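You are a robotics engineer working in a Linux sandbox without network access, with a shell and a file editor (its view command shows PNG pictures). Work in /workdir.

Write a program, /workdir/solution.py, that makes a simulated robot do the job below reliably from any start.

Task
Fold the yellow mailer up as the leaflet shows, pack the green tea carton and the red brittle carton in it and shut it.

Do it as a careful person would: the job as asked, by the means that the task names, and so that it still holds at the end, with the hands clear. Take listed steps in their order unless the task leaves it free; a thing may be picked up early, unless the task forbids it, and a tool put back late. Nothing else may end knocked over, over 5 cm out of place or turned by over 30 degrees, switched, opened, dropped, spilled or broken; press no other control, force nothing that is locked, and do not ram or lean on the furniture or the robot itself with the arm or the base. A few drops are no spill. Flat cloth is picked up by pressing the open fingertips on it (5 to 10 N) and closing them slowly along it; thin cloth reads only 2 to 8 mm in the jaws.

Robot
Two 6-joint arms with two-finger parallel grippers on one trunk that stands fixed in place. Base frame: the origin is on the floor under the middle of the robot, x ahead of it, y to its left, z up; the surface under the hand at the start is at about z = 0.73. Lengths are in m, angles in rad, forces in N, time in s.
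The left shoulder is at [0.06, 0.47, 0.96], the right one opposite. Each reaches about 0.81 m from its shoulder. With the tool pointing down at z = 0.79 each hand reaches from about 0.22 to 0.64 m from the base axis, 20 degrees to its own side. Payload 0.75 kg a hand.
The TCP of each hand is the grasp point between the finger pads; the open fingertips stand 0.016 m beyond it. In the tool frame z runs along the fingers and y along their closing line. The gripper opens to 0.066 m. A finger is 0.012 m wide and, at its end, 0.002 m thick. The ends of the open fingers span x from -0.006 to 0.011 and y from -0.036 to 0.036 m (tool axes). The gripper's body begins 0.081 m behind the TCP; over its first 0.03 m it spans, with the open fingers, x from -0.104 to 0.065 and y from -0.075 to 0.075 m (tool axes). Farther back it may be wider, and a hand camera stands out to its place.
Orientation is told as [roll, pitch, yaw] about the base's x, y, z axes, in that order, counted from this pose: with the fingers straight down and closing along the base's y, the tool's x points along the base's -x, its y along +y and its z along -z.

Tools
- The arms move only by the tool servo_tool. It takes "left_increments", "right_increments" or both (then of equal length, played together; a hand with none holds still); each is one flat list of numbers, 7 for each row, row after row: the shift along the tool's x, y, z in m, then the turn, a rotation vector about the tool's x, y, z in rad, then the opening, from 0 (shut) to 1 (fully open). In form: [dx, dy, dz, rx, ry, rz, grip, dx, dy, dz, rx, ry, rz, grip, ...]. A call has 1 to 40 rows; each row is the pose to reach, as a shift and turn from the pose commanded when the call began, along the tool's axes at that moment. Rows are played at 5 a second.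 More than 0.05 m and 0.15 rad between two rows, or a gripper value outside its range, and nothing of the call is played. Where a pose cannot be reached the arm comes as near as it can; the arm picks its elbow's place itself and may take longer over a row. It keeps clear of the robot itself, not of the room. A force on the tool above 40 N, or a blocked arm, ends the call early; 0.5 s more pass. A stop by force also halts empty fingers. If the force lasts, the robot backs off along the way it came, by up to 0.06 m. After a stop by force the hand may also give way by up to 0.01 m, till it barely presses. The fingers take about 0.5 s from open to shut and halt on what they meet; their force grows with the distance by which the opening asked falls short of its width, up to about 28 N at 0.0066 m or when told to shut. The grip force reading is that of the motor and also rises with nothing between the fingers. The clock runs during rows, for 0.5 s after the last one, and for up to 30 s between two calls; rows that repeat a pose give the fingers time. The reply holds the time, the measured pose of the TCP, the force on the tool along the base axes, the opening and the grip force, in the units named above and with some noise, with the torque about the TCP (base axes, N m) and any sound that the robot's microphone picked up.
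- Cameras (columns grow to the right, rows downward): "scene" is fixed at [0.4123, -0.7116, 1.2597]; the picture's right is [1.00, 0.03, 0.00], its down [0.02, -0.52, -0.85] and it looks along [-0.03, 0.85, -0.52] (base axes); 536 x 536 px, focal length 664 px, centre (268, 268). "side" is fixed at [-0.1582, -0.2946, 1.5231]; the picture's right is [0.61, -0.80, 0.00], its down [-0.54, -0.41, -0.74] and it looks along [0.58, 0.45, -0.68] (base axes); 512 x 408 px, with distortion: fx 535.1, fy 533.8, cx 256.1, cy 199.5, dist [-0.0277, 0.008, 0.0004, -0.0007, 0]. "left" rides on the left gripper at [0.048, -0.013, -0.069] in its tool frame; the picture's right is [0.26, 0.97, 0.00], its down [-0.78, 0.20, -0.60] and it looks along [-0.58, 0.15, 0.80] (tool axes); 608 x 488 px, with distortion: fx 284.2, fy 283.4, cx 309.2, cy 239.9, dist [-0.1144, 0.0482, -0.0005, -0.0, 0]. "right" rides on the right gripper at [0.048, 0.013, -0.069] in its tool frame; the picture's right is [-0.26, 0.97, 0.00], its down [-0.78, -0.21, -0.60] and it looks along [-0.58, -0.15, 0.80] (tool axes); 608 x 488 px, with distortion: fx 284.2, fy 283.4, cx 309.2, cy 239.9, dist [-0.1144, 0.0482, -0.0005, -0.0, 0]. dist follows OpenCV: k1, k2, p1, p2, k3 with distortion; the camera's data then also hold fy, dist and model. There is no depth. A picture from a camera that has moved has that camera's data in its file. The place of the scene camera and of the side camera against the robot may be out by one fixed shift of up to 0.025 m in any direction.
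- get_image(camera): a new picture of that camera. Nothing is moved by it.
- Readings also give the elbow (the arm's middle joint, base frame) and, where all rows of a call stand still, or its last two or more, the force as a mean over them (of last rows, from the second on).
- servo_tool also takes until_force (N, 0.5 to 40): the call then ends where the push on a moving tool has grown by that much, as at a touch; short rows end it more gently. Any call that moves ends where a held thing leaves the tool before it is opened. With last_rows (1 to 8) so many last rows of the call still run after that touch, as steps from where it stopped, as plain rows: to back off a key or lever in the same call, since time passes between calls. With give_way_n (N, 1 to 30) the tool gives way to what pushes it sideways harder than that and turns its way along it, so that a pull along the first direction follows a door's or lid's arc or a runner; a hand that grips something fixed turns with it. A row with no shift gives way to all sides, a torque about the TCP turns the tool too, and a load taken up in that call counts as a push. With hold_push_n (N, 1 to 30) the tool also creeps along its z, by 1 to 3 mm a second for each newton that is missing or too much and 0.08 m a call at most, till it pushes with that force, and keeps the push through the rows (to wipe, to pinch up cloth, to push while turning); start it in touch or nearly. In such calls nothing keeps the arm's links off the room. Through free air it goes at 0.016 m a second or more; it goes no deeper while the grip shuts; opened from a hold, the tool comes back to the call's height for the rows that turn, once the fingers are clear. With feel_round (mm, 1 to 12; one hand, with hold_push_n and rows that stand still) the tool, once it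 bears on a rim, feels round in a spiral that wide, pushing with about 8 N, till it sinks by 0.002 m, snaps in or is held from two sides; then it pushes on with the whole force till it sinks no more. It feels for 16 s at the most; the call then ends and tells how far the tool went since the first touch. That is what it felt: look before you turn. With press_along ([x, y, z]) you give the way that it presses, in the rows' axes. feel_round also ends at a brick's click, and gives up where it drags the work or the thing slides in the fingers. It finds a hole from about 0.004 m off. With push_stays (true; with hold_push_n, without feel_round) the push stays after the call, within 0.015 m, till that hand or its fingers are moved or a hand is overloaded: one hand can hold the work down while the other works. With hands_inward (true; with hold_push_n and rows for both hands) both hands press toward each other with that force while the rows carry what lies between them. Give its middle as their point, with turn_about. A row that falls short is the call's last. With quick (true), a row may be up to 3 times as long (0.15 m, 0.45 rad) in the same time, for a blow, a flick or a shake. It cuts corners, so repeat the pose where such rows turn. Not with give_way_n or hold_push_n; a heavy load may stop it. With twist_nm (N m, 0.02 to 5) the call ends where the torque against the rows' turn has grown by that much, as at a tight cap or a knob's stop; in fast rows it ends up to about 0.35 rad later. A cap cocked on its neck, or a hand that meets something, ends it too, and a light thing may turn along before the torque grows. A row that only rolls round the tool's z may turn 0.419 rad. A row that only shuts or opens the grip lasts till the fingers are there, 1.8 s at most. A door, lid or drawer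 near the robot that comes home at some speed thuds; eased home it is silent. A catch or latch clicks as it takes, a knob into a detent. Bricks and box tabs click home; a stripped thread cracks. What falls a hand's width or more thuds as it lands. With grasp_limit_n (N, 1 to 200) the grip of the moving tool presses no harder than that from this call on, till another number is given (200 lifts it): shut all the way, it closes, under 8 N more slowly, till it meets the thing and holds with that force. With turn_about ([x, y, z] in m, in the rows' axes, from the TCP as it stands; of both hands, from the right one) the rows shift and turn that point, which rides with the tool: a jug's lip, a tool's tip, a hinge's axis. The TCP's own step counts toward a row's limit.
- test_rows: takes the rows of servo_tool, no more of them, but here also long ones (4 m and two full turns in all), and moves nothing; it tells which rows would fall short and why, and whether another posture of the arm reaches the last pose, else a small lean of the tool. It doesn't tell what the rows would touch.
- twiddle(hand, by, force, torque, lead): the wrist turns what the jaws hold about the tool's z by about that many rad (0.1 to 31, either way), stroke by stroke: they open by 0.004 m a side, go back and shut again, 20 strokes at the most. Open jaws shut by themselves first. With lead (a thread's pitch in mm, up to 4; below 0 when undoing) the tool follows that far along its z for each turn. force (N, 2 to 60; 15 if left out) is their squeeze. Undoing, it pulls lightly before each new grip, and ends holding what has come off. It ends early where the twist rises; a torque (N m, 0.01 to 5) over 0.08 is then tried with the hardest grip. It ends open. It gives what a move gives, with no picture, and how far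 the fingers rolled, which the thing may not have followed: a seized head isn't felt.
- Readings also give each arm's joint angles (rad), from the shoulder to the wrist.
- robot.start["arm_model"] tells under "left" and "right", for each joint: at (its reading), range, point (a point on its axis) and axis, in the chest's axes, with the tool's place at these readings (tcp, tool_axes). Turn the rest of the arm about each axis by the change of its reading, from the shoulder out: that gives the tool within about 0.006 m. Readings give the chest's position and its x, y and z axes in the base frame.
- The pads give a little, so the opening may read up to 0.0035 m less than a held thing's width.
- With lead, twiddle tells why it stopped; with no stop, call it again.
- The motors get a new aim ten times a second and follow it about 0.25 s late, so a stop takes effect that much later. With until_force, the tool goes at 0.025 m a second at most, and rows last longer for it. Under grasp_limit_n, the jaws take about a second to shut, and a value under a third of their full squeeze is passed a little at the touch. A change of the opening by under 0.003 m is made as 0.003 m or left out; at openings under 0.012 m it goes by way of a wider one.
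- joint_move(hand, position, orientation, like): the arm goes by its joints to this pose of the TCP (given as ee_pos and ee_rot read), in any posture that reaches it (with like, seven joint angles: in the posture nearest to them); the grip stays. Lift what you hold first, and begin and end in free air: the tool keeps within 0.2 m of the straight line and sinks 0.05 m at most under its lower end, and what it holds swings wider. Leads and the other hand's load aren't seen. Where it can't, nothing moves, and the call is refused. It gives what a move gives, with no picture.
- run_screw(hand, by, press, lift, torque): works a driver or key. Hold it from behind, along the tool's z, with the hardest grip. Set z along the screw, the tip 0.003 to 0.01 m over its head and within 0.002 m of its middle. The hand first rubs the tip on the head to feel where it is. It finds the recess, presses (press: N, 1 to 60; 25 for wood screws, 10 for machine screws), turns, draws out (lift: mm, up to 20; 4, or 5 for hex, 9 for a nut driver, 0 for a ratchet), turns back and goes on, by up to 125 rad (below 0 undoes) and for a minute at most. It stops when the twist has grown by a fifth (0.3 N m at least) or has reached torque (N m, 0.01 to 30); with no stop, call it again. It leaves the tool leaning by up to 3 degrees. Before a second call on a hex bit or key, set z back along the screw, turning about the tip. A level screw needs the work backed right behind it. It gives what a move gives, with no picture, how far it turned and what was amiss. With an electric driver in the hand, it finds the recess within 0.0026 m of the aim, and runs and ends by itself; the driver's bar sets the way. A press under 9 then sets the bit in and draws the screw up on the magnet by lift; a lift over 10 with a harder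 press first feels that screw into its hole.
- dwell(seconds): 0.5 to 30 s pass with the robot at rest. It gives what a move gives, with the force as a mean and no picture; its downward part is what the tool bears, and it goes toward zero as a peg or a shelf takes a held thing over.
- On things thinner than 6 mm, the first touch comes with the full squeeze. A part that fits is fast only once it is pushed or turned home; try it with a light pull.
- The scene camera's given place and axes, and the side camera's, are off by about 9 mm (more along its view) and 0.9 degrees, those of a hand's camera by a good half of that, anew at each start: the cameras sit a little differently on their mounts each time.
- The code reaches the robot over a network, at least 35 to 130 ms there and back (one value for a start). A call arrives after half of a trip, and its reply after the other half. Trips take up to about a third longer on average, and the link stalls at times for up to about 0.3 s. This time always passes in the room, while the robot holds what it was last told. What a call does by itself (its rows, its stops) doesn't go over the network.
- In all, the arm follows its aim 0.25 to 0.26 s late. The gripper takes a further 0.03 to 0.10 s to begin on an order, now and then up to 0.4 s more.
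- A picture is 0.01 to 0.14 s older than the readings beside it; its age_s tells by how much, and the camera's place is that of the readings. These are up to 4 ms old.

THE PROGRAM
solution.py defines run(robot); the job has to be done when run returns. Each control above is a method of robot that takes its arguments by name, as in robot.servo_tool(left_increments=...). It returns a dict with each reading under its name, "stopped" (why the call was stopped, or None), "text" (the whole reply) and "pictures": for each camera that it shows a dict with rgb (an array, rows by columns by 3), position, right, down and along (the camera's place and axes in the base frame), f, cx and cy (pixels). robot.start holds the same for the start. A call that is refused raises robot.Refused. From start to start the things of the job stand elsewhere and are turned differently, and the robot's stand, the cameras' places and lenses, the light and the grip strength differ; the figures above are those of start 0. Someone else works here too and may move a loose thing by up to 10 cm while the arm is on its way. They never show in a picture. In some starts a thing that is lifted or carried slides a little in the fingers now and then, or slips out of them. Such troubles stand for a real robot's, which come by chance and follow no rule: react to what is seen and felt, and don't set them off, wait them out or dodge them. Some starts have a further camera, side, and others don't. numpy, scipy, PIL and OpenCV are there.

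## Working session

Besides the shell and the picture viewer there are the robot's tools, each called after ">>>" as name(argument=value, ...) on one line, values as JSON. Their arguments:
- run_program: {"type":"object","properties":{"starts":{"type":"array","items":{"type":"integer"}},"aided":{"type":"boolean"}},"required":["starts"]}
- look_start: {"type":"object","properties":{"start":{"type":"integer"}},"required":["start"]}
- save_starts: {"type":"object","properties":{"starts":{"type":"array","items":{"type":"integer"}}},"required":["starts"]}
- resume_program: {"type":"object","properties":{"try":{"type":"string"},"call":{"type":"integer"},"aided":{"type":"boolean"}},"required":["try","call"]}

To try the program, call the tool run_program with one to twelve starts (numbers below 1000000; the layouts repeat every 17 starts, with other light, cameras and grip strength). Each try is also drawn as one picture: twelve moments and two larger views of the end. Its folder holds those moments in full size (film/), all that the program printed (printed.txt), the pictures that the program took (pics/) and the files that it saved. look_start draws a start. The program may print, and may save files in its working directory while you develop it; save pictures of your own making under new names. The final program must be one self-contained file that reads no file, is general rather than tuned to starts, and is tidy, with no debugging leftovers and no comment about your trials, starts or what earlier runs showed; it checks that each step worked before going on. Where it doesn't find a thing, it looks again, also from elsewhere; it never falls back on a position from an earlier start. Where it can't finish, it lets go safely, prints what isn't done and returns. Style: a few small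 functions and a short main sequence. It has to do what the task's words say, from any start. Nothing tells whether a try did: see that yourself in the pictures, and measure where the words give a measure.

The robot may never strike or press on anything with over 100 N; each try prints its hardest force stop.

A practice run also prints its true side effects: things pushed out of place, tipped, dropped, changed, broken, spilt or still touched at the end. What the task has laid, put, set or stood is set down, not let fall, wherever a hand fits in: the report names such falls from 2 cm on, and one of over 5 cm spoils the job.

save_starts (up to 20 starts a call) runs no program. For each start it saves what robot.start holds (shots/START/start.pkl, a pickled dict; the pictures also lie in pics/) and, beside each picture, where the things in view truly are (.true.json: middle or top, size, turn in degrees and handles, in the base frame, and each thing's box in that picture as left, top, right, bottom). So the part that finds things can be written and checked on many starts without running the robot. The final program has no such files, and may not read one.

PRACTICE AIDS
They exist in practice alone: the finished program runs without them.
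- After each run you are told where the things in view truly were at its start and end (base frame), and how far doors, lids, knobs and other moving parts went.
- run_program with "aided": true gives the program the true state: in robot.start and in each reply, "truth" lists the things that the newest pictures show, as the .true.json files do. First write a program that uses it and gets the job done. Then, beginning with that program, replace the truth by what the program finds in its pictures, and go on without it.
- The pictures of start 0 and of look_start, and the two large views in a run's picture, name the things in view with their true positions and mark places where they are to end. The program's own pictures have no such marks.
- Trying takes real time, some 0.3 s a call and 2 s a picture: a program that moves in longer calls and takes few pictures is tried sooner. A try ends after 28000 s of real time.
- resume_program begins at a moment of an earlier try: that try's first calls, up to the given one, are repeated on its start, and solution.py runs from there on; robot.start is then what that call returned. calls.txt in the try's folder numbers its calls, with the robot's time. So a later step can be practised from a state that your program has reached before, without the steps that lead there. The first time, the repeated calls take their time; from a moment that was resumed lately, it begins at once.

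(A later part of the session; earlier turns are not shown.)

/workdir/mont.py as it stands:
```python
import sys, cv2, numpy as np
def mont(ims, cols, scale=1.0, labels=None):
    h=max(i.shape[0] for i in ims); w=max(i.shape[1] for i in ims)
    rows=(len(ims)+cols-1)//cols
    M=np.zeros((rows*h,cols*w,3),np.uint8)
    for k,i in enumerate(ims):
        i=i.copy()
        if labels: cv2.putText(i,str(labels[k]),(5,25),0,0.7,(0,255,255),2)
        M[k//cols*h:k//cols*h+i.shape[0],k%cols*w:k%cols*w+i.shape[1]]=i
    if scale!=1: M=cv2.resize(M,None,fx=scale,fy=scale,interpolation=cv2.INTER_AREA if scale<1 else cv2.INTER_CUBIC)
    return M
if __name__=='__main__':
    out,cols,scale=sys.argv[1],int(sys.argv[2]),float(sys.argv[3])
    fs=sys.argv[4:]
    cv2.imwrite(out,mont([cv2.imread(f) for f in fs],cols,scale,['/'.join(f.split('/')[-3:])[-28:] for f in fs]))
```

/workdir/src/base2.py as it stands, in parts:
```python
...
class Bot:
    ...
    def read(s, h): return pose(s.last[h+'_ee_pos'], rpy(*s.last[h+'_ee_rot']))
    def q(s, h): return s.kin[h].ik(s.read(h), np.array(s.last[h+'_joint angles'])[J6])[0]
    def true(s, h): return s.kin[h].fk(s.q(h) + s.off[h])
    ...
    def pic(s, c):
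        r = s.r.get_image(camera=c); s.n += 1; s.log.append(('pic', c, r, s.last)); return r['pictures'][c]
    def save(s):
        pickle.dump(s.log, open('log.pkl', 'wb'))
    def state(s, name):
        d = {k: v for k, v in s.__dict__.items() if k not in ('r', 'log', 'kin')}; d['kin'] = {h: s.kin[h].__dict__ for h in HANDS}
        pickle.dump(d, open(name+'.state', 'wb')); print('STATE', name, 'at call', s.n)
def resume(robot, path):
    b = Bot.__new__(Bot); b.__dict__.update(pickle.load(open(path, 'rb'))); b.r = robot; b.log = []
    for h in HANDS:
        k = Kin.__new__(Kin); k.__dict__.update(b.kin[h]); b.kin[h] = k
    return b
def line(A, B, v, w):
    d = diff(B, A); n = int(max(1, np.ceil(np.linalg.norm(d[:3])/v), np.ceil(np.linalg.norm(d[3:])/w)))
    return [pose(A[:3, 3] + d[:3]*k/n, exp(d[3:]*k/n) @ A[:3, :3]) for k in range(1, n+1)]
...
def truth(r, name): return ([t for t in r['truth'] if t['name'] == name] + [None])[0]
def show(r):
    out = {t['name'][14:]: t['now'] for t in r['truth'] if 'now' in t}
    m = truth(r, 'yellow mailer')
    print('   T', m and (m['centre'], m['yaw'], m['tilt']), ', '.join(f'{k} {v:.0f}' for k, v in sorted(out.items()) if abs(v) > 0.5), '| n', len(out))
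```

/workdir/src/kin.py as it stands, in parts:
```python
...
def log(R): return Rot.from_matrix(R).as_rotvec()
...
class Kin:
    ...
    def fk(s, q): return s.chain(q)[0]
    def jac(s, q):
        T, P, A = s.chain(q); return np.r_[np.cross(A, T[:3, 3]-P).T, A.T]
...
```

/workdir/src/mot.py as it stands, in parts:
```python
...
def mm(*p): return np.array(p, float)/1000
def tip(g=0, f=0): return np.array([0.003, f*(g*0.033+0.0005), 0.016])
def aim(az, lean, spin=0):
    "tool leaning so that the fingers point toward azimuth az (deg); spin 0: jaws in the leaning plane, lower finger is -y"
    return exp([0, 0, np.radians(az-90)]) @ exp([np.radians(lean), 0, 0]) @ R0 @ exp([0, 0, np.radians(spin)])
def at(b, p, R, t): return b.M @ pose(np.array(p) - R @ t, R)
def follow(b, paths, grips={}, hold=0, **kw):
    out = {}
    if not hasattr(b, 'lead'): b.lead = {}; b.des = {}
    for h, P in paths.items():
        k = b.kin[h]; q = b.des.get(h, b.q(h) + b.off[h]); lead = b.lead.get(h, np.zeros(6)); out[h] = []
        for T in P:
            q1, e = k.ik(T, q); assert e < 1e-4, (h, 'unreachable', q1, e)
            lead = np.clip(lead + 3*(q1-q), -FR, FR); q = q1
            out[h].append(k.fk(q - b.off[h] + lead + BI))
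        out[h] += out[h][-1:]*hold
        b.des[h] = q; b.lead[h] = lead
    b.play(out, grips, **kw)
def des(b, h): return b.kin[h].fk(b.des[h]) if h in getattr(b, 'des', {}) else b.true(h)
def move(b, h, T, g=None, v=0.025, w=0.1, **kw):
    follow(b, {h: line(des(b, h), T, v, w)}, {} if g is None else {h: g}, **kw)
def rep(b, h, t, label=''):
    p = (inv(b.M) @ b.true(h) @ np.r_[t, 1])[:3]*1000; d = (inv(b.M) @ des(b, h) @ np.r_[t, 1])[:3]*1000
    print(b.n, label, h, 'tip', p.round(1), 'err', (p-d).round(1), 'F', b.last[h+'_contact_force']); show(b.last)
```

```bash
cd /workdir; python3 - <<'E'
s=open('src/mot.py').read()
s=s.replace("def follow(b, paths, grips={}, hold=0, **kw):","KP = np.array([100, 265, 227, 40, 80, 20.])\ndef follow(b, paths, grips={}, hold=0, push={}, **kw):")
s=s.replace("out[h].append(k.fk(q - b.off[h] + lead + BI))","dq = k.jac(q)[:3].T @ (b.M[:3, :3] @ push[h]) / KP if h in push else 0\n            out[h].append(k.fk(q - b.off[h] + lead + BI + dq))")
s=s.replace("w=0.1, **kw):\n    follow(b, {h: line(des(b, h), T, v, w)}, {} if g is None else {h: g}, **kw)","w=0.1, F=None, **kw):\n    follow(b, {h: line(des(b, h), T, v, w)}, {} if g is None else {h: g}, push={} if F is None else {h: np.array(F, float)}, **kw)")
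s=s.replace("print(b.n, label,","print(b.n, f'{time.time()-T00:.0f}s', label,")+"T00 = time.time()\n"
s=s.replace("; show(b.last)",", end=''); show(b.last)").replace("b.last[h+'_contact_force']), end=''); show","b.last[h+'_contact_force'], end=''); show")
open('src/mot.py','w').write(s)
E
cat > src/e5.py <<'E'
def run(robot):
    b = resume(robot, '/workdir/runs/006_start9/cal.state')
    RL = aim(-90, 20, 90); t0 = tip(); RR = aim(90, 45); t1 = tip(1, -1)
    follow(b, {'left': line(des(b,'left'), at(b, mm(0, 60, 25), RL, t0), .025, .1), 'right': line(des(b,'right'), at(b, mm(0, -240, 25), RR, t1), .025, .1)}, {'left': 1, 'right': 1})
    move(b, 'left', at(b, mm(0, 60, 3), RL, t0), v=0.008); rep(b, 'left', t0)
    p0 = b.true('left')
    move(b, 'left', at(b, mm(0, 60, 3), RL, t0), F=(0, 0, -14)); rep(b, 'left', t0)
    d = (b.true('left') - p0)[:2, 3]; print(d, b.q('left')); b.M[:2, 3] += d
    move(b, 'right', at(b, mm(0, -238, 0), RR, t1), v=0.008, F=(0, 0, -3)); rep(b, 'right', t1)
    b.state('down')
    for y in (-228, -223):
        move(b, 'right', at(b, mm(0, y, 0), RR, t1), v=0.003, F=(0, 0, -3)); rep(b, 'right', t1)
    b.pic('right')
    for a in (5, 10, 20, 40, 60):
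        r = 129; a = np.radians(a)
        move(b, 'right', at(b, mm(0, -93-r*np.cos(a), r*np.sin(a)), RR, t1), v=0.008); rep(b, 'right', t1)
    b.pic('right'); show(b.log[-1][2])
    move(b, 'right', at(b, mm(0, -240, 100), RR, t1), v=0.02); rep(b, 'right', t1)
    b.pic('right'); show(b.log[-1][2])
    b.save()
E
cat > mk <<'E'
#!/bin/bash
cd /workdir; cat src/kin.py src/flatfit.py src/base2.py src/mot.py "$@" > solution.py; python3 -m py_compile solution.py; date
E
cat > last <<'E'
#!/bin/bash
cd /workdir; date; R=$(ls -d runs/* | tail -1); echo $R; python3 mont.py v/a.png ${2:-3} ${3:-1} $(ls $R/pics/*.png | tail -${1:-3})
E
chmod +x mk last; ./mk src/e5.py
```

```text
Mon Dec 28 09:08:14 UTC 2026
```

>>> resume_program(try="006_start9", call=16, aided=true)

```text
start 9: the program ran to its end; ended at 37 s after 15 calls; force stops 0; side effects: gift box is still touched; picture: runs/008_start9/film.png
truly, at the start (base frame, m): yellow mailer middle [0.336, 0.109, 0.731], turned -79.0 degrees; green tea carton middle [0.443, 0.508, 0.739], turned 117.0 degrees; yellow mailer inside top [0.34, 0.11, 0.733], turned -79.0 degrees; red brittle carton middle [0.402, -0.184, 0.738], turned 43.0 degrees; yellow mailer right front ear middle [0.272, -0.02, 0.731], turned to -0.0 degrees (shut 90.0, open 0.0); yellow mailer right outer wall middle [0.361, -0.014, 0.731], turned to -0.0 degrees (shut 90.0, open 0.0); yellow mailer front wall middle [0.249, 0.093, 0.731], turned to 0.0 degrees (shut 90.0, open 0.0); yellow mailer right wall top middle [0.367, -0.049, 0.731], turned to 0.0 degrees (shut 90.0, open 0.0); yellow mailer right inner wall middle [0.374, -0.084, 0.731], turned to 0.0 degrees (shut 90.0, open 0.0); yellow mailer right back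 ear middle [0.444, 0.013, 0.731], turned to 0.0 degrees (shut 90.0, open 0.0); yellow mailer back wall middle [0.424, 0.127, 0.731], turned to -0.0 degrees (shut 90.0, open 0.0); yellow mailer left front ear middle [0.228, 0.206, 0.731], turned to -0.0 degrees (shut 90.0, open 0.0); yellow mailer left inner wall middle [0.299, 0.303, 0.731], turned to 0.0 degrees (shut 90.0, open 0.0); yellow mailer left outer wall middle [0.312, 0.233, 0.731], turned to -0.0 degrees (shut 90.0, open 0.0); yellow mailer left wall top middle [0.305, 0.268, 0.731], turned to 0.0 degrees (shut 90.0, open 0.0); yellow mailer right lid wing middle [0.53, 0.039, 0.731], turned to 0.0 degrees (shut 90.0, open 0.0)
truly, at the end (base frame, m): yellow mailer middle [0.337, 0.108, 0.731], turned -79.0 degrees; green tea carton middle [0.443, 0.508, 0.739], turned 117.0 degrees; yellow mailer inside top [0.341, 0.109, 0.733], turned -79.0 degrees; red brittle carton middle [0.404, -0.183, 0.738], turned 42.0 degrees; yellow mailer left outer wall middle [0.313, 0.232, 0.732], turned to 0.0 degrees (shut 90.0, open 0.0); yellow mailer left wall top middle [0.306, 0.267, 0.732], turned to -0.0 degrees (shut 90.0, open 0.0); yellow mailer left back ear middle [0.401, 0.238, 0.732], turned to 0.0 degrees (shut 90.0, open 0.0); yellow mailer left front ear middle [0.229, 0.204, 0.732], turned to 0.0 degrees (shut 90.0, open 0.0); yellow mailer back wall middle [0.424, 0.125, 0.732], turned to -0.0 degrees (shut 90.0, open 0.0); yellow mailer front wall middle [0.25, 0.091, 0.732], turned to 0.0 degrees (shut 90.0, open 0.0); yellow mailer left inner wall middle [0.299, 0.301, 0.732], turned to -0.0 degrees (shut 90.0, open 0.0); yellow mailer right inner wall middle [0.374, -0.086, 0.732], turned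 to -0.0 degrees (shut 90.0, open 0.0); yellow mailer right wall top middle [0.368, -0.051, 0.732], turned to -0.0 degrees (shut 90.0, open 0.0); yellow mailer right outer wall middle [0.361, -0.016, 0.732], turned to 0.0 degrees (shut 90.0, open 0.0); yellow mailer left lid wing middle [0.49, 0.246, 0.732], turned to 0.0 degrees (shut 90.0, open 0.0); yellow mailer lid middle [0.51, 0.142, 0.732], turned to -0.0 degrees (shut 90.0, open 0.0)
truly, parts that move: yellow mailer right front ear turns from 90 (shut) to 0 (open) degrees: -0 at the start, -0 to -0 on the way, 0 at the end; yellow mailer right outer wall turns from 90 (shut) to 0 (open) degrees: -0 at the start, -0 to -0 on the way, 0 at the end; yellow mailer front wall turns from 90 (shut) to 0 (open) degrees: 0 at the start, 0 to 0 on the way, 0 at the end; yellow mailer right wall top turns from 90 (shut) to 0 (open) degrees: 0 at the start, 0 to 0.1 on the way, -0 at the end; yellow mailer right inner wall turns from 90 (shut) to 0 (open) degrees: 0 at the start, 0 to 0.1 on the way, -0 at the end; yellow mailer right back ear turns from 90 (shut) to 0 (open) degrees: 0 at the start, 0 to 0 on the way, 0 at the end; yellow mailer back wall turns from 90 (shut) to 0 (open) degrees: -0 at the start, -0 to -0 on the way, -0 at the end; yellow mailer left front ear turns from 90 (shut) to 0 (open) degrees: -0 at the start, -0 to -0 on the way, 0 at the end
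18 13s  left tip [ 0.4 59.8  4.8] err [ 0.4 -0.2  1.8] F [-4.1, 5.6, 8.3]   T ([0.337, 0.109, 0.731], -79.0, 0)  | n 12
19 20s  left tip [ 0.6 58.8  4.5] err [ 0.6 -1.2  1.5] F [-3.5, 4.8, 18.5]   T ([0.337, 0.108, 0.731], -79.0, 0)  | n 12
[ 0.0004 -0.0009] [0.7449 0.4909 2.1307 0.7026 0.3336 1.8228]
20 26s  right tip [  -1.3 -236.3    3.2] err [-1.3  1.7  3.2] F [-7.2, -6.2, 8.3]   T ([0.337, 0.108, 0.731], -79.0, 0)  | n 12
STATE down at call 20
21 33s  right tip [  -0.5 -229.4    1.3] err [-0.5 -1.4  1.3] F [-7.8, -7.7, 7.7]   T ([0.337, 0.108, 0.731], -79.0, 0)  | n 12
22 38s  right tip [   1.7 -229.3    1. ] err [ 1.7 -6.3  1. ] F [-6.2, -9.9, 9.0]   T ([0.337, 0.108, 0.731], -79.0, 0)  | n 12
24 44s  right tip [  -4.3 -218.6   11.3] err [-4.3  2.9  0. ] F [2.0, 0.9, -5.4]   T ([0.337, 0.108, 0.731], -79.0, 0)  | n 12
25 48s  right tip [  -3.1 -217.9   22.3] err [-3.1  2.2 -0.1] F [3.7, 1.6, -5.8]   T ([0.337, 0.108, 0.731], -79.0, 0)  | n 12
26 52s  right tip [  -1.4 -212.5   45.1] err [-1.4  1.7  1. ] F [1.4, 0.3, -4.2]   T ([0.337, 0.108, 0.731], -79.0, 0)  | n 12
27 59s  right tip [  -2.9 -191.2   83. ] err [-2.9  0.7  0. ] F [-1.0, -0.3, -5.3]   T ([0.337, 0.108, 0.731], -79.0, 0)  | n 12
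28 66s  right tip [  -2.7 -157.1  112. ] err [-2.7  0.4  0.3] F [-0.9, -1.1, -5.6]   T ([0.337, 0.108, 0.731], -79.0, 0)  | n 12
   T ([0.337, 0.108, 0.731], -79.0, 0)  | n 12
30 76s  right tip [  -2.1 -237.8  100.7] err [-2.1  2.2  0.7] F [7.9, 6.0, -3.0]   T ([0.337, 0.108, 0.731], -79.0, 0)  | n 12
   T ([0.337, 0.108, 0.731], -79.0, 0)  | n 12
```

```bash
cd /workdir; ./last
```

```text
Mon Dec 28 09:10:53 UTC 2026
runs/008_start9
```

View /workdir/v/a.png

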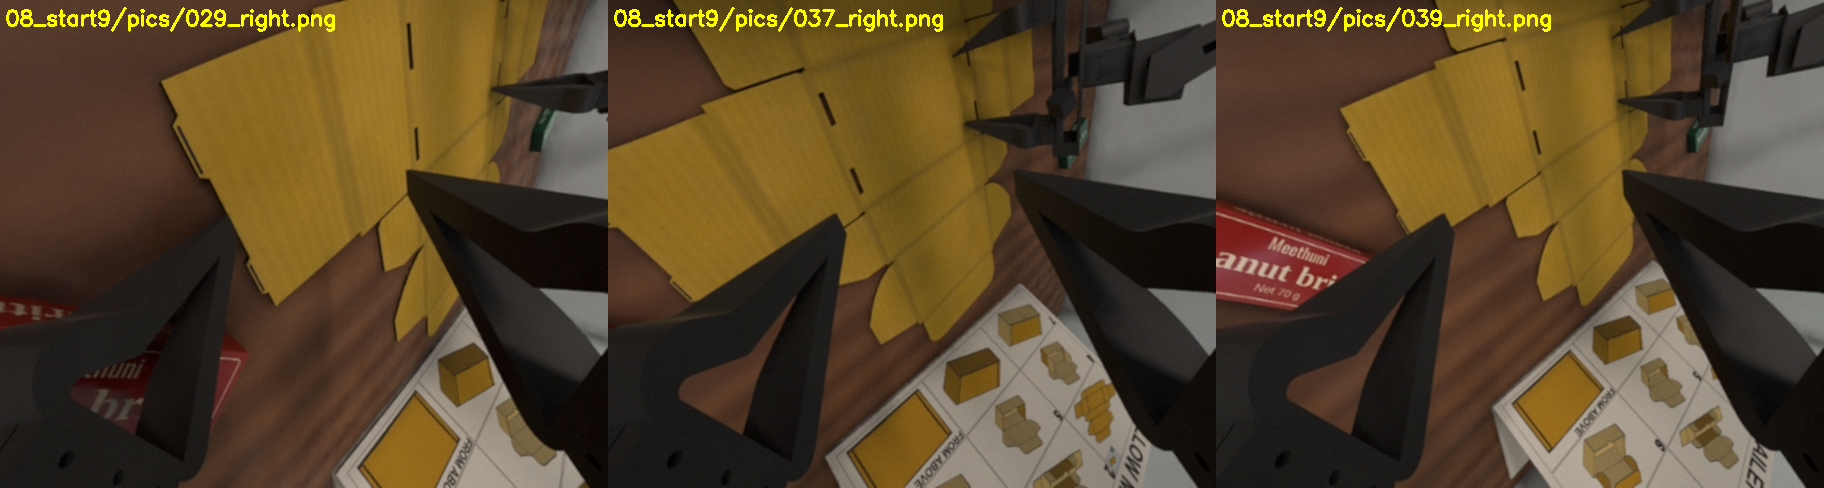

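```bash
cd /workdir; cat > src/e6.py <<'E'
def run(robot):
    b = resume(robot, '/workdir/runs/008_start9/down.state'); t1 = tip(1, -1)
    def ang(): return truth(b.last, 'yellow mailer right outer wall')['now'] + truth(b.last, 'yellow mailer right inner wall')['now']
    for lean, over in ((20, 3), (5, 3), (20, 7), (-10, 3)):
        RR = aim(90, lean)
        move(b, 'right', at(b, mm(0, -238, 15), RR, t1))
        move(b, 'right', at(b, mm(0, -234, 0), RR, t1), v=0.008, F=(0, 0, -2)); rep(b, 'right', t1, lean)
        move(b, 'right', at(b, mm(0, -229+over, 0), RR, t1), v=0.003, F=(0, 0, -2)); rep(b, 'right', t1)
        for z in (1.5, 4, 10):
            move(b, 'right', at(b, mm(0, -229+over, z), RR, t1), v=0.001); rep(b, 'right', t1)
        if ang() > 1: break
    b.pic('right'); b.state('up')
    if ang() > 1:
        for a in (10, 20, 40, 60):
            r = 135-over; a = np.radians(a)
            move(b, 'right', at(b, mm(0, -93-r*np.cos(a), r*np.sin(a)), RR, t1), v=0.008); rep(b, 'right', t1)
        b.pic('right'); show(b.log[-1][2])
        move(b, 'right', at(b, mm(0, -240, 100), RR, t1), v=0.02); rep(b, 'right', t1)
        b.pic('right'); show(b.log[-1][2])
    b.save()
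E
./mk src/e6.py
```

```text
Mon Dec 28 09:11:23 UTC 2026
```

>>> resume_program(try="008_start9", call=20, aided=true)

```text
start 9: the program ran to its end; ended at 42 s after 14 calls; force stops 0; side effects: gift box is still touched; picture: runs/009_start9/film.png
truly, at the start (base frame, m): yellow mailer middle [0.336, 0.109, 0.731], turned -79.0 degrees; green tea carton middle [0.443, 0.508, 0.739], turned 117.0 degrees; yellow mailer inside top [0.34, 0.11, 0.733], turned -79.0 degrees; red brittle carton middle [0.402, -0.184, 0.738], turned 43.0 degrees; yellow mailer right front ear middle [0.272, -0.02, 0.731], turned to -0.0 degrees (shut 90.0, open 0.0); yellow mailer right outer wall middle [0.361, -0.014, 0.731], turned to -0.0 degrees (shut 90.0, open 0.0); yellow mailer front wall middle [0.249, 0.093, 0.731], turned to 0.0 degrees (shut 90.0, open 0.0); yellow mailer right wall top middle [0.367, -0.049, 0.731], turned to 0.0 degrees (shut 90.0, open 0.0); yellow mailer right inner wall middle [0.374, -0.084, 0.731], turned to 0.0 degrees (shut 90.0, open 0.0); yellow mailer right back ear middle [0.444, 0.013, 0.731], turned to 0.0 degrees (shut 90.0, open 0.0); yellow mailer back wall middle [0.424, 0.127, 0.731], turned to -0.0 degrees (shut 90.0, open 0.0); yellow mailer left front ear middle [0.228, 0.206, 0.731], turned to -0.0 degrees (shut 90.0, open 0.0); yellow mailer left inner wall middle [0.299, 0.303, 0.731], turned to 0.0 degrees (shut 90.0, open 0.0); yellow mailer left outer wall middle [0.312, 0.233, 0.731], turned to -0.0 degrees (shut 90.0, open 0.0); yellow mailer left wall top middle [0.305, 0.268, 0.731], turned to 0.0 degrees (shut 90.0, open 0.0); yellow mailer right lid wing middle [0.53, 0.039, 0.731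], turned to 0.0 degrees (shut 90.0, open 0.0)
truly, at the end (base frame, m): yellow mailer middle [0.337, 0.108, 0.731], turned -79.0 degrees; green tea carton middle [0.443, 0.508, 0.739], turned 117.0 degrees; yellow mailer inside top [0.341, 0.109, 0.733], turned -79.0 degrees; red brittle carton middle [0.403, -0.184, 0.738], turned 42.0 degrees; yellow mailer left outer wall middle [0.313, 0.232, 0.732], turned to 0.0 degrees (shut 90.0, open 0.0); yellow mailer left wall top middle [0.306, 0.267, 0.732], turned to -0.0 degrees (shut 90.0, open 0.0); yellow mailer left back ear middle [0.401, 0.238, 0.732], turned to 0.0 degrees (shut 90.0, open 0.0); yellow mailer left front ear middle [0.229, 0.204, 0.732], turned to 0.0 degrees (shut 90.0, open 0.0); yellow mailer back wall middle [0.425, 0.125, 0.732], turned to -0.0 degrees (shut 90.0, open 0.0); yellow mailer front wall middle [0.25, 0.091, 0.732], turned to 0.0 degrees (shut 90.0, open 0.0); yellow mailer right inner wall middle [0.375, -0.085, 0.732], turned to 0.5 degrees (shut 90.0, open 0.0); yellow mailer left inner wall middle [0.299, 0.301, 0.732], turned to -0.0 degrees (shut 90.0, open 0.0); yellow mailer right wall top middle [0.369, -0.051, 0.732], turned to 0.3 degrees (shut 90.0, open 0.0); yellow mailer right outer wall middle [0.362, -0.016, 0.732], turned to 0.0 degrees (shut 90.0, open 0.0); yellow mailer left lid wing middle [0.49, 0.246, 0.732], turned to 0.0 degrees (shut 90.0, open 0.0); yellow mailer right back ear middle [0.446, 0.012, 0.732], turned to 0.0 degrees (shut 90.0, open 0.0)
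truly, parts that move: yellow mailer right front ear turns from 90 (shut) to 0 (open) degrees: -0 at the start, -0 to -0 on the way, 0 at the end; yellow mailer right outer wall turns from 90 (shut) to 0 (open) degrees: -0 at the start, -0 to 5.3 on the way, 0 at the end; yellow mailer front wall turns from 90 (shut) to 0 (open) degrees: 0 at the start, 0 to 0 on the way, 0 at the end; yellow mailer right wall top turns from 90 (shut) to 0 (open) degrees: 0 at the start, 0 to 3.6 on the way, 0.3 at the end; yellow mailer right inner wall turns from 90 (shut) to 0 (open) degrees: 0 at the start, 0 to 3.2 on the way, 0.5 at the end; yellow mailer right back ear turns from 90 (shut) to 0 (open) degrees: 0 at the start, 0 to 0 on the way, 0 at the end; yellow mailer back wall turns from 90 (shut) to 0 (open) degrees: -0 at the start, -0 to -0 on the way, -0 at the end; yellow mailer left front ear turns from 90 (shut) to 0 (open) degrees: -0 at the start, -0 to -0 on the way, 0 at the end
22 41s 20 right tip [  -3.5 -232.6   -0.1] err [-3.5  1.4 -0.1] F [-5.9, -5.3, 3.8]   T ([0.337, 0.108, 0.731], -79.0, 0)  | n 12
23 47s  right tip [  -3.5 -229.1   -0.3] err [-3.5 -3.1 -0.3] F [-7.8, -10.9, 6.5]   T ([0.337, 0.108, 0.731], -79.0, 0)  | n 12
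24 54s  right tip [  -3.1 -229.2    0.7] err [-3.1 -3.2 -0.8] F [-2.8, -6.2, -0.4]   T ([0.337, 0.108, 0.731], -79.0, 0)  | n 12
25 62s  right tip [  -2.6 -229.2    0.7] err [-2.6 -3.2 -3.3] F [1.7, -1.7, -5.0]   T ([0.337, 0.108, 0.731], -79.0, 0)  | n 12
26 70s  right tip [  -2.2 -228.9    6.4] err [-2.2 -2.9 -3.6] F [2.9, -0.5, -5.4]   T ([0.337, 0.108, 0.731], -79.0, 0) right inner wall 1, right outer wall 2, right wall top 1 | n 12
STATE up at call 27
28 76s  right tip [  -1.8 -227.6   20.2] err [-1.8 -4.6 -2.8] F [-0.5, -2.3, -6.0]   T ([0.337, 0.108, 0.731], -79.0, 0) right inner wall 3, right outer wall 5, right wall top 4 | n 12
29 83s  right tip [  -2.5 -216.3   44.8] err [-2.5  0.8 -0.3] F [0.4, -0.8, -4.7]   T ([0.337, 0.108, 0.731], -79.0, 0)  | n 12
30 92s  right tip [  -2.4 -194.3   84.2] err [-2.4 -0.1 -0.6] F [0.3, -0.4, -4.6]   T ([0.337, 0.108, 0.731], -79.0, 0)  | n 12
31 100s  right tip [  -2.3 -160.   115.6] err [-2.3 -1.   1.3] F [-7.0, -8.6, 0.2]   T ([0.337, 0.108, 0.731], -79.0, 0)  | n 12
   T ([0.337, 0.108, 0.731], -79.0, 0)  | n 12
33 110s  right tip [  -0.6 -240.3  101. ] err [-0.6 -0.3  1. ] F [8.1, 8.2, -1.4]   T ([0.337, 0.108, 0.731], -79.0, 0)  | n 12
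   T ([0.337, 0.108, 0.731], -79.0, 0)  | n 12
```

```bash
cd /workdir; ./last; cat $(ls -d runs/* | tail -1)/printed.txt | head -12
```

```text
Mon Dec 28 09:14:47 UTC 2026
runs/009_start9
22 41s 20 right tip [  -3.5 -232.6   -0.1] err [-3.5  1.4 -0.1] F [-5.9, -5.3, 3.8]   T ([0.337, 0.108, 0.731], -79.0, 0)  | n 12
23 47s  right tip [  -3.5 -229.1   -0.3] err [-3.5 -3.1 -0.3] F [-7.8, -10.9, 6.5]   T ([0.337, 0.108, 0.731], -79.0, 0)  | n 12
24 54s  right tip [  -3.1 -229.2    0.7] err [-3.1 -3.2 -0.8] F [-2.8, -6.2, -0.4]   T ([0.337, 0.108, 0.731], -79.0, 0)  | n 12
25 62s  right tip [  -2.6 -229.2    0.7] err [-2.6 -3.2 -3.3] F [1.7, -1.7, -5.0]   T ([0.337, 0.108, 0.731], -79.0, 0)  | n 12
26 70s  right tip [  -2.2 -228.9    6.4] err [-2.2 -2.9 -3.6] F [2.9, -0.5, -5.4]   T ([0.337, 0.108, 0.731], -79.0, 0) right inner wall 1, right outer wall 2, right wall top 1 | n 12
STATE up at call 27
28 76s  right tip [  -1.8 -227.6   20.2] err [-1.8 -4.6 -2.8] F [-0.5, -2.3, -6.0]   T ([0.337, 0.108, 0.731], -79.0, 0) right inner wall 3, right outer wall 5, right wall top 4 | n 12
29 83s  right tip [  -2.5 -216.3   44.8] err [-2.5  0.8 -0.3] F [0.4, -0.8, -4.7]   T ([0.337, 0.108, 0.731], -79.0, 0)  | n 12
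30 92s  right tip [  -2.4 -194.3   84.2] err [-2.4 -0.1 -0.6] F [0.3, -0.4, -4.6]   T ([0.337, 0.108, 0.731], -79.0, 0)  | n 12
31 100s  right tip [  -2.3 -160.   115.6] err [-2.3 -1.   1.3] F [-7.0, -8.6, 0.2]   T ([0.337, 0.108, 0.731], -79.0, 0)  | n 12
   T ([0.337, 0.108, 0.731], -79.0, 0)  | n 12
33 110s  right tip [  -0.6 -240.3  101. ] err [-0.6 -0.3  1. ] F [8.1, 8.2, -1.4]   T ([0.337, 0.108, 0.731], -79.0, 0)  | n 12
```

```bash
cd /workdir && ls && ls src runs && cat mk last
```

```text
__pycache__
an1.py
an2.py
an3.py
an4.py
an5.py
an6.py
fits.pkl
flat.py
geo.py
last
mk
mont.py
pics
runs
shots
solution.py
src
start0
v
runs:
002_start7
003_start14
004_start1
004_start13
005_start9
006_start9
007_start9
008_start9
009_start9

src:
base0.py
base1.py
base2.py
e1.py
e2.py
e3.py
e4.py
e5.py
e6.py
flatfit.py
kin.py
mot.py
#!/bin/bash
cd /workdir; cat src/kin.py src/flatfit.py src/base2.py src/mot.py "$@" > solution.py; python3 -m py_compile solution.py; date
#!/bin/bash
cd /workdir; date; R=$(ls -d runs/* | tail -1); echo $R; python3 mont.py v/a.png ${2:-3} ${3:-1} $(ls $R/pics/*.png | tail -${1:-3})
```

```bash
cd /workdir && cat src/kin.py src/flatfit.py src/base2.py src/mot.py
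```

```text
import numpy as np, cv2, pickle, time
from scipy.spatial.transform import Rotation as Rot
np.set_printoptions(precision=4, suppress=True, linewidth=200)
R0 = np.diag([-1., 1., -1.])
def rpy(r, p, y): return Rot.from_euler('xyz', [r, p, y]).as_matrix() @ R0
def to_rpy(R): return Rot.from_matrix(R @ R0).as_euler('xyz')
def exp(v): return cv2.Rodrigues(np.asarray(v, float))[0]
def log(R): return Rot.from_matrix(R).as_rotvec()
def pose(p, R):
    T = np.eye(4); T[:3, :3] = R; T[:3, 3] = p; return T
def inv(T): return pose(-T[:3, :3].T @ T[:3, 3], T[:3, :3].T)
def diff(A, B): return np.r_[A[:3, 3]-B[:3, 3], log(A[:3, :3] @ B[:3, :3].T)]
J6 = [0, 1, 3, 4, 5, 6]
class Kin:
    def __init__(s, start, h):
        m = start['arm_model'][h]; c = np.array(start['chest position'])
        s.at = np.array(m['at'])[J6]; s.range = np.array(m['range'])[J6]
        s.pt = np.array(m['point'])[J6] + [0, 0, 0.96]; s.ax = np.array(m['axis'])[J6]
        s.ax /= np.linalg.norm(s.ax, axis=1)[:, None]
        s.T0 = pose(np.array(m['tcp']) + [0, 0, 0.96], Rot.from_matrix(np.array(m['tool_axes']).T).as_matrix())
    def chain(s, q):
        T = np.eye(4); P = []; A = []
        for k in range(6):
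            P.append(T[:3, :3] @ s.pt[k] + T[:3, 3]); A.append(T[:3, :3] @ s.ax[k])
            R = exp(s.ax[k]*(q[k]-s.at[k])); T = T @ pose(s.pt[k]-R @ s.pt[k], R)
        return T @ s.T0, np.array(P), np.array(A)
    def fk(s, q): return s.chain(q)[0]
    def jac(s, q):
        T, P, A = s.chain(q); return np.r_[np.cross(A, T[:3, 3]-P).T, A.T]
    def ik(s, T, q):
        q = np.array(q, float)
        for _ in range(60):
            e = diff(T, s.fk(q))
            if np.abs(e).max() < 1e-6: break
            J = s.jac(q); d = np.linalg.solve(J.T @ J + 1e-5*np.eye(6), J.T @ e)
            q = np.clip(q + d*min(1, 0.3/np.abs(d).max()), s.range[:, 0], s.range[:, 1])
        return q, np.abs(diff(T, s.fk(q))).max()
def Rc(c): return np.array([c['right'],c['down'],c['along']])
from scipy.ndimage import map_coordinates, gaussian_filter1d
TH=0.0026
half=[(-110.5,0),(-112,5.3),(-115.8,9.1),(-121,10.5),(-121,90),(-119,90),(-117,117),(-104,142),(-63,142),(-60,138),(-60,91),(-57.5,91),(-57.5,158.3),(-53.8,158.3),(-51,228.4),(51,228.4),(53.8,158.3),(57.5,158.3),(57.5,91),(60,91),(60,138),(63,142),(104,142),(117,117),(119,90),(121.5,90),(121.5,82),(124.6,82),(127.5,95),(134.6,108),(147.8,122),(170,138),(205,138),(224,83),(231.4,83),(231.4,77.5),(269,77.5),(279.5,74.7),(287.2,67),(290,56.5),(290,0)]
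slot=[(18,84.3),(41.3,84.3),(41.3,89.2),(18,89.2)]
def segs(half,slot):
    S=[(half[i],half[i+1]) for i in range(len(half)-1)]
    for i in range(4):
        a,b=slot[i],slot[(i+1)%4]; S+=[(a,b),((-b[0],b[1]),(-a[0],a[1]))]
    return S
def samples(S,step=4):
    P=[];N=[];I=[]
    for k,(a,b) in enumerate(S):
        a=np.array(a,float);b=np.array(b,float);L=np.linalg.norm(b-a)
        if L<5: continue
        n=max(1,int(L/step)); t=(b-a)/L
        for s in (np.arange(n)+.5)/n:
            p=a+t*(1.5+s*(L-3))
            for m in (1,-1): P.append([p[0],p[1]*m]);N.append([-t[1],t[0]*m]);I.append((k,s))
    return np.array(P)/1000,np.array(N),np.array(I)
def campose(c): return pose(c['position'],Rot.from_matrix(Rc(c).T).as_matrix())
def pj(c,X):
    u=X[:,:2]/np.maximum(X[:,2:],1e-3); r2=np.minimum((u**2).sum(1),5); d=np.array(c.get('dist',np.zeros(5)))
    f=1+d[0]*r2+d[1]*r2**2
    xx=u[:,0]*f+2*d[2]*u[:,0]*u[:,1]+d[3]*(r2+2*u[:,0]**2); yy=u[:,1]*f+d[2]*(r2+2*u[:,1]**2)+2*d[3]*u[:,0]*u[:,1]
    return np.c_[xx*c['f']+c['cx'],yy*c.get('fy',c['f'])+c['cy']]
def fit(c,C,P,N,ranges=(45,35,25,18,12,8,5,3,2,2)):
    "C: camera pose in mailer frame"
    rgb=c['rgb'].astype('f'); Y=rgb[...,1]-rgb[...,2]; Y=cv2.GaussianBlur(Y,(0,0),0.6)
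    B=cv2.GaussianBlur(rgb,(0,0),1.0); wood=(B[...,0]-B[...,1])/(B.sum(2)+10); yl=(B[...,1]-B[...,2])/(B.sum(2)+10)
    H,W=Y.shape; C0=C.copy()
    for rg in ranges:
        face=((C[:2,3]-P)*N).sum(1)>0
        X=np.c_[P,np.where(face,0.0,TH)]; T3=np.c_[N[:,1],-N[:,0],0*N[:,0]]; N3=np.c_[N,0*N[:,0]]
        tc=lambda X,C=C:(X-C[:3,3])@C[:3,:3]
        Xc=tc(X); u=pj(c,Xc); t=pj(c,tc(X+T3*1e-4))-u; nn=pj(c,tc(X+N3*1e-4))-u
        n=np.c_[t[:,1],-t[:,0]]/(np.linalg.norm(t,axis=1)[:,None]+1e-12); n*=np.sign((n*nn).sum(1))[:,None]
        ok=(Xc[:,2]>0.02)&(u[:,0]>3)&(u[:,0]<W-4)&(u[:,1]>3)&(u[:,1]<H-4)
        s=np.arange(-rg-3,rg+3.01,0.5); U=u[:,None]+s[None,:,None]*n[:,None]
        g=lambda I:cv2.remap(I,U[...,0].astype('f'),U[...,1].astype('f'),cv2.INTER_LINEAR,borderMode=cv2.BORDER_REPLICATE)
        pr=g(Y); d=np.zeros_like(pr); d[:,2:-2]=pr[:,:-4]-pr[:,4:]
        w=g(wood); y=g(yl); good=np.zeros_like(pr); good[:,6:-6]=(y[:,:-12]>0.18)&(w[:,12:]>0.06)
        sc=d*good*np.exp(-0.5*(s/(rg*0.8))**2); k=np.clip(sc.argmax(1),1,len(s)-2); i=np.arange(len(k))
        ok&=(sc[i,k]>3)&(d[i,k]>0.15*pr[i,np.maximum(k-6,0)])
        a,b,e=d[i,k-1],d[i,k],d[i,k+1]; off=s[k]+0.5*np.clip(0.5*(a-e)/np.minimum(a-2*b+e,-1e-3),-1,1)
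        J=np.stack([((pj(c,tc(X,C@pose(v[:3],exp(v[3:]))))-u)*n).sum(1)/1e-5 for v in np.eye(6)*1e-5],1)[ok]
        r=off[ok]; x=np.zeros(6); pri=np.diag(1/np.array([.01]*3+[.05]*3)**2)
        D=inv(C)@C0; x0=np.r_[D[:3,3],log(D[:3,:3])]; sig=max(rg/5,0.4)
        for _ in range(8):
            w=1/(1+((r-J@x)/sig)**2)/sig**2/4; A=(J.T*w)@J+pri; x=np.linalg.solve(A,(J.T*w)@r+pri@x0)
        C=C@pose(x[:3],exp(x[3:]))
    res=np.full(len(P),np.nan); res[ok]=r-J@x
    return C,res,(nn*n).sum(1)*10,A,u
def setcam(c,C):
    c=dict(c); c['position']=C[:3,3]; c['right'],c['down'],c['along']=C[:3,:3].T; return c
from scipy.optimize import least_squares
HANDS = ('left', 'right')
def planar(x, y, a, z=0.73): return pose([x, y, z], exp([0, 0, a]))
class Bot:
    def __init__(s, robot):
        s.r = robot; s.last = robot.start
        s.kin = {h: Kin(robot.start, h) for h in HANDS}
        s.cmd = {h: s.read(h) for h in HANDS}
        s.grip = {h: min(1., robot.start[h+'_width']/0.066) for h in HANDS}
        s.off = {h: np.zeros(6) for h in HANDS}
        s.mount = {h: inv(s.read(h)) @ campose(robot.start['pictures'][h]) for h in HANDS}
        s.log = [('start', robot.start)]; s.n = 0
    def read(s, h): return pose(s.last[h+'_ee_pos'], rpy(*s.last[h+'_ee_rot']))
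    def q(s, h): return s.kin[h].ik(s.read(h), np.array(s.last[h+'_joint angles'])[J6])[0]
    def true(s, h): return s.kin[h].fk(s.q(h) + s.off[h])
    def play(s, paths, grips={}, **kw):
        "paths: hand -> list of commanded poses"
        n = max(len(p) for p in paths.values())
        for a in range(0, n, 40):
            arg = {}
            for h, P in paths.items():
                rows = []; g = grips.get(h, s.grip[h])
                for k in range(a, min(n, a+40)):
                    T = P[min(k, len(P)-1)]; D = inv(s.cmd[h]) @ T
                    gg = g[min(k, len(g)-1)] if np.ndim(g) else g
                    rows += [*D[:3, 3], *log(D[:3, :3]), gg]
                arg[h+'_increments'] = [float(x) for x in rows]; s.cmd[h] = T; s.grip[h] = gg
            s.last = s.r.servo_tool(**arg, **kw); s.n += 1
            s.log.append(('play', dict(s.cmd), s.last))
            if s.last['stopped']: print('STOPPED', s.n, s.last['stopped'])
            extra = [l for l in s.last['text'].split('\n') if not l.startswith(('t:', 'left_', 'right_', 'chest', 'left joints', 'right joints'))]
            if extra: print('TEXT', s.n, extra)
    def qcmd(s, h): return s.kin[h].ik(s.cmd[h], s.q(h))[0]
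    def jpath(s, h, T, v=0.035, w=0.12):
        k = s.kin[h]; q0 = s.qcmd(h); q = q0 + s.off[h]
        for Tk in line(k.fk(q), T, 0.03, 0.1): q, e = k.ik(Tk, q)
        assert e < 1e-4, (h, 'unreachable', q, e)
        q1 = q - s.off[h]
        for n in range(1, 100):
            P = [k.fk(q0 + (q1-q0)*i/n) for i in range(n+1)]
            d = np.array([diff(a, b) for a, b in zip(P, P[1:])])
            if np.linalg.norm(d[:, :3], axis=1).max() < v and np.linalg.norm(d[:, 3:], axis=1).max() < w: return P[1:]
    def pic(s, c):
        r = s.r.get_image(camera=c); s.n += 1; s.log.append(('pic', c, r, s.last)); return r['pictures'][c]
    def save(s):
        pickle.dump(s.log, open('log.pkl', 'wb'))
    def state(s, name):
        d = {k: v for k, v in s.__dict__.items() if k not in ('r', 'log', 'kin')}; d['kin'] = {h: s.kin[h].__dict__ for h in HANDS}
        pickle.dump(d, open(name+'.state', 'wb')); print('STATE', name, 'at call', s.n)
def resume(robot, path):
    b = Bot.__new__(Bot); b.__dict__.update(pickle.load(open(path, 'rb'))); b.r = robot; b.log = []
    for h in HANDS:
        k = Kin.__new__(Kin); k.__dict__.update(b.kin[h]); b.kin[h] = k
    return b
def line(A, B, v, w):
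    d = diff(B, A); n = int(max(1, np.ceil(np.linalg.norm(d[:3])/v), np.ceil(np.linalg.norm(d[3:])/w)))
    return [pose(A[:3, 3] + d[:3]*k/n, exp(d[3:]*k/n) @ A[:3, :3]) for k in range(1, n+1)]
def calibrate(b, M):
    P, N, _ = samples(segs(half, slot)); obs = []; m0 = dict(b.mount); M0 = M.copy()
    views = [(0.02, 0.13, 0.20, 0.45, 0.1, 0.0), (0.0, 0.12, 0.10, 0.6, 0.0, -1.1), (0.04, 0.13, 0.09, 0.7, 0.1, 0.9),
             (-0.02, 0.15, 0.12, 0.25, -0.2, -0.4), (0.06, 0.12, 0.08, 0.75, 0.3, 0.1)]
    for x, y, z, lean, pitch, spin in views:
        paths = {}
        for h, sg in zip(HANDS, (1, -1)):
            R = rpy(-sg*lean, pitch, 0) @ exp([0, 0, -sg*spin])
            paths[h] = b.jpath(h, pose(M[:3, 3] + [x, sg*y, z], R))
        n = max(map(len, paths.values()))
        b.play({h: p + [p[-1]]*(n+1-len(p)) for h, p in paths.items()})
        for h in HANDS:
            c = b.pic(h); C, res, _, A, _ = fit(c, inv(M) @ b.true(h) @ b.mount[h], P, N)
            cov = np.linalg.inv(A) + np.diag(np.r_[[.0004]*3, [.002]*3]**2)
            obs.append((h, b.q(h), C, np.linalg.cholesky(np.linalg.inv(cov)).T))
        sd = np.r_[np.tile(np.r_[.015, .015, .015, .05, .04, .05, [.004, .004, .009], [.008]*3], 2), .02, .02, .002, .05]
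        def unpack(y):
            x = y*sd
            for i, h in enumerate(HANDS):
                b.off[h] = x[12*i:12*i+6]; b.mount[h] = m0[h] @ pose(x[12*i+6:12*i+9], exp(x[12*i+9:12*i+12]))
            return M0 @ pose(x[24:27], exp([0, 0, x[27]]))
        def resid(y):
            M = unpack(y); r = [y]
            for h, q, C, W in obs:
                D = inv(M @ C) @ b.kin[h].fk(q + b.off[h]) @ b.mount[h]; r.append(W @ np.r_[D[:3, 3], log(D[:3, :3])])
            return np.concatenate(r)
        o = least_squares(resid, np.zeros(28), loss='soft_l1', f_scale=2); M = unpack(o.x)
    print('cal', o.cost, (o.x*sd*1000).round(1))
    b.M = M
def truth(r, name): return ([t for t in r['truth'] if t['name'] == name] + [None])[0]
def show(r):
    out = {t['name'][14:]: t['now'] for t in r['truth'] if 'now' in t}
    m = truth(r, 'yellow mailer')
    print('   T', m and (m['centre'], m['yaw'], m['tilt']), ', '.join(f'{k} {v:.0f}' for k, v in sorted(out.items()) if abs(v) > 0.5), '| n', len(out))
FR = np.array([.006, .011, .007, .003, .002, .004]); BI = np.array([0, -.007, .002, 0, 0, 0])
def mm(*p): return np.array(p, float)/1000
def tip(g=0, f=0): return np.array([0.003, f*(g*0.033+0.0005), 0.016])
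def aim(az, lean, spin=0):
    "tool leaning so that the fingers point toward azimuth az (deg); spin 0: jaws in the leaning plane, lower finger is -y"
    return exp([0, 0, np.radians(az-90)]) @ exp([np.radians(lean), 0, 0]) @ R0 @ exp([0, 0, np.radians(spin)])
def at(b, p, R, t): return b.M @ pose(np.array(p) - R @ t, R)
KP = np.array([100, 265, 227, 40, 80, 20.])
def follow(b, paths, grips={}, hold=0, push={}, **kw):
    out = {}
    if not hasattr(b, 'lead'): b.lead = {}; b.des = {}
    for h, P in paths.items():
        k = b.kin[h]; q = b.des.get(h, b.q(h) + b.off[h]); lead = b.lead.get(h, np.zeros(6)); out[h] = []
        for T in P:
            q1, e = k.ik(T, q); assert e < 1e-4, (h, 'unreachable', q1, e)
            lead = np.clip(lead + 3*(q1-q), -FR, FR); q = q1
            dq = k.jac(q)[:3].T @ (b.M[:3, :3] @ push[h]) / KP if h in push else 0
            out[h].append(k.fk(q - b.off[h] + lead + BI + dq))
        out[h] += out[h][-1:]*hold
        b.des[h] = q; b.lead[h] = lead
    b.play(out, grips, **kw)
def des(b, h): return b.kin[h].fk(b.des[h]) if h in getattr(b, 'des', {}) else b.true(h)
def move(b, h, T, g=None, v=0.025, w=0.1, F=None, **kw):
    follow(b, {h: line(des(b, h), T, v, w)}, {} if g is None else {h: g}, push={} if F is None else {h: np.array(F, float)}, **kw)
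def rep(b, h, t, label=''):
    p = (inv(b.M) @ b.true(h) @ np.r_[t, 1])[:3]*1000; d = (inv(b.M) @ des(b, h) @ np.r_[t, 1])[:3]*1000
    print(b.n, f'{time.time()-T00:.0f}s', label, h, 'tip', p.round(1), 'err', (p-d).round(1), 'F', b.last[h+'_contact_force'], end=''); show(b.last)
T00 = time.time()
```

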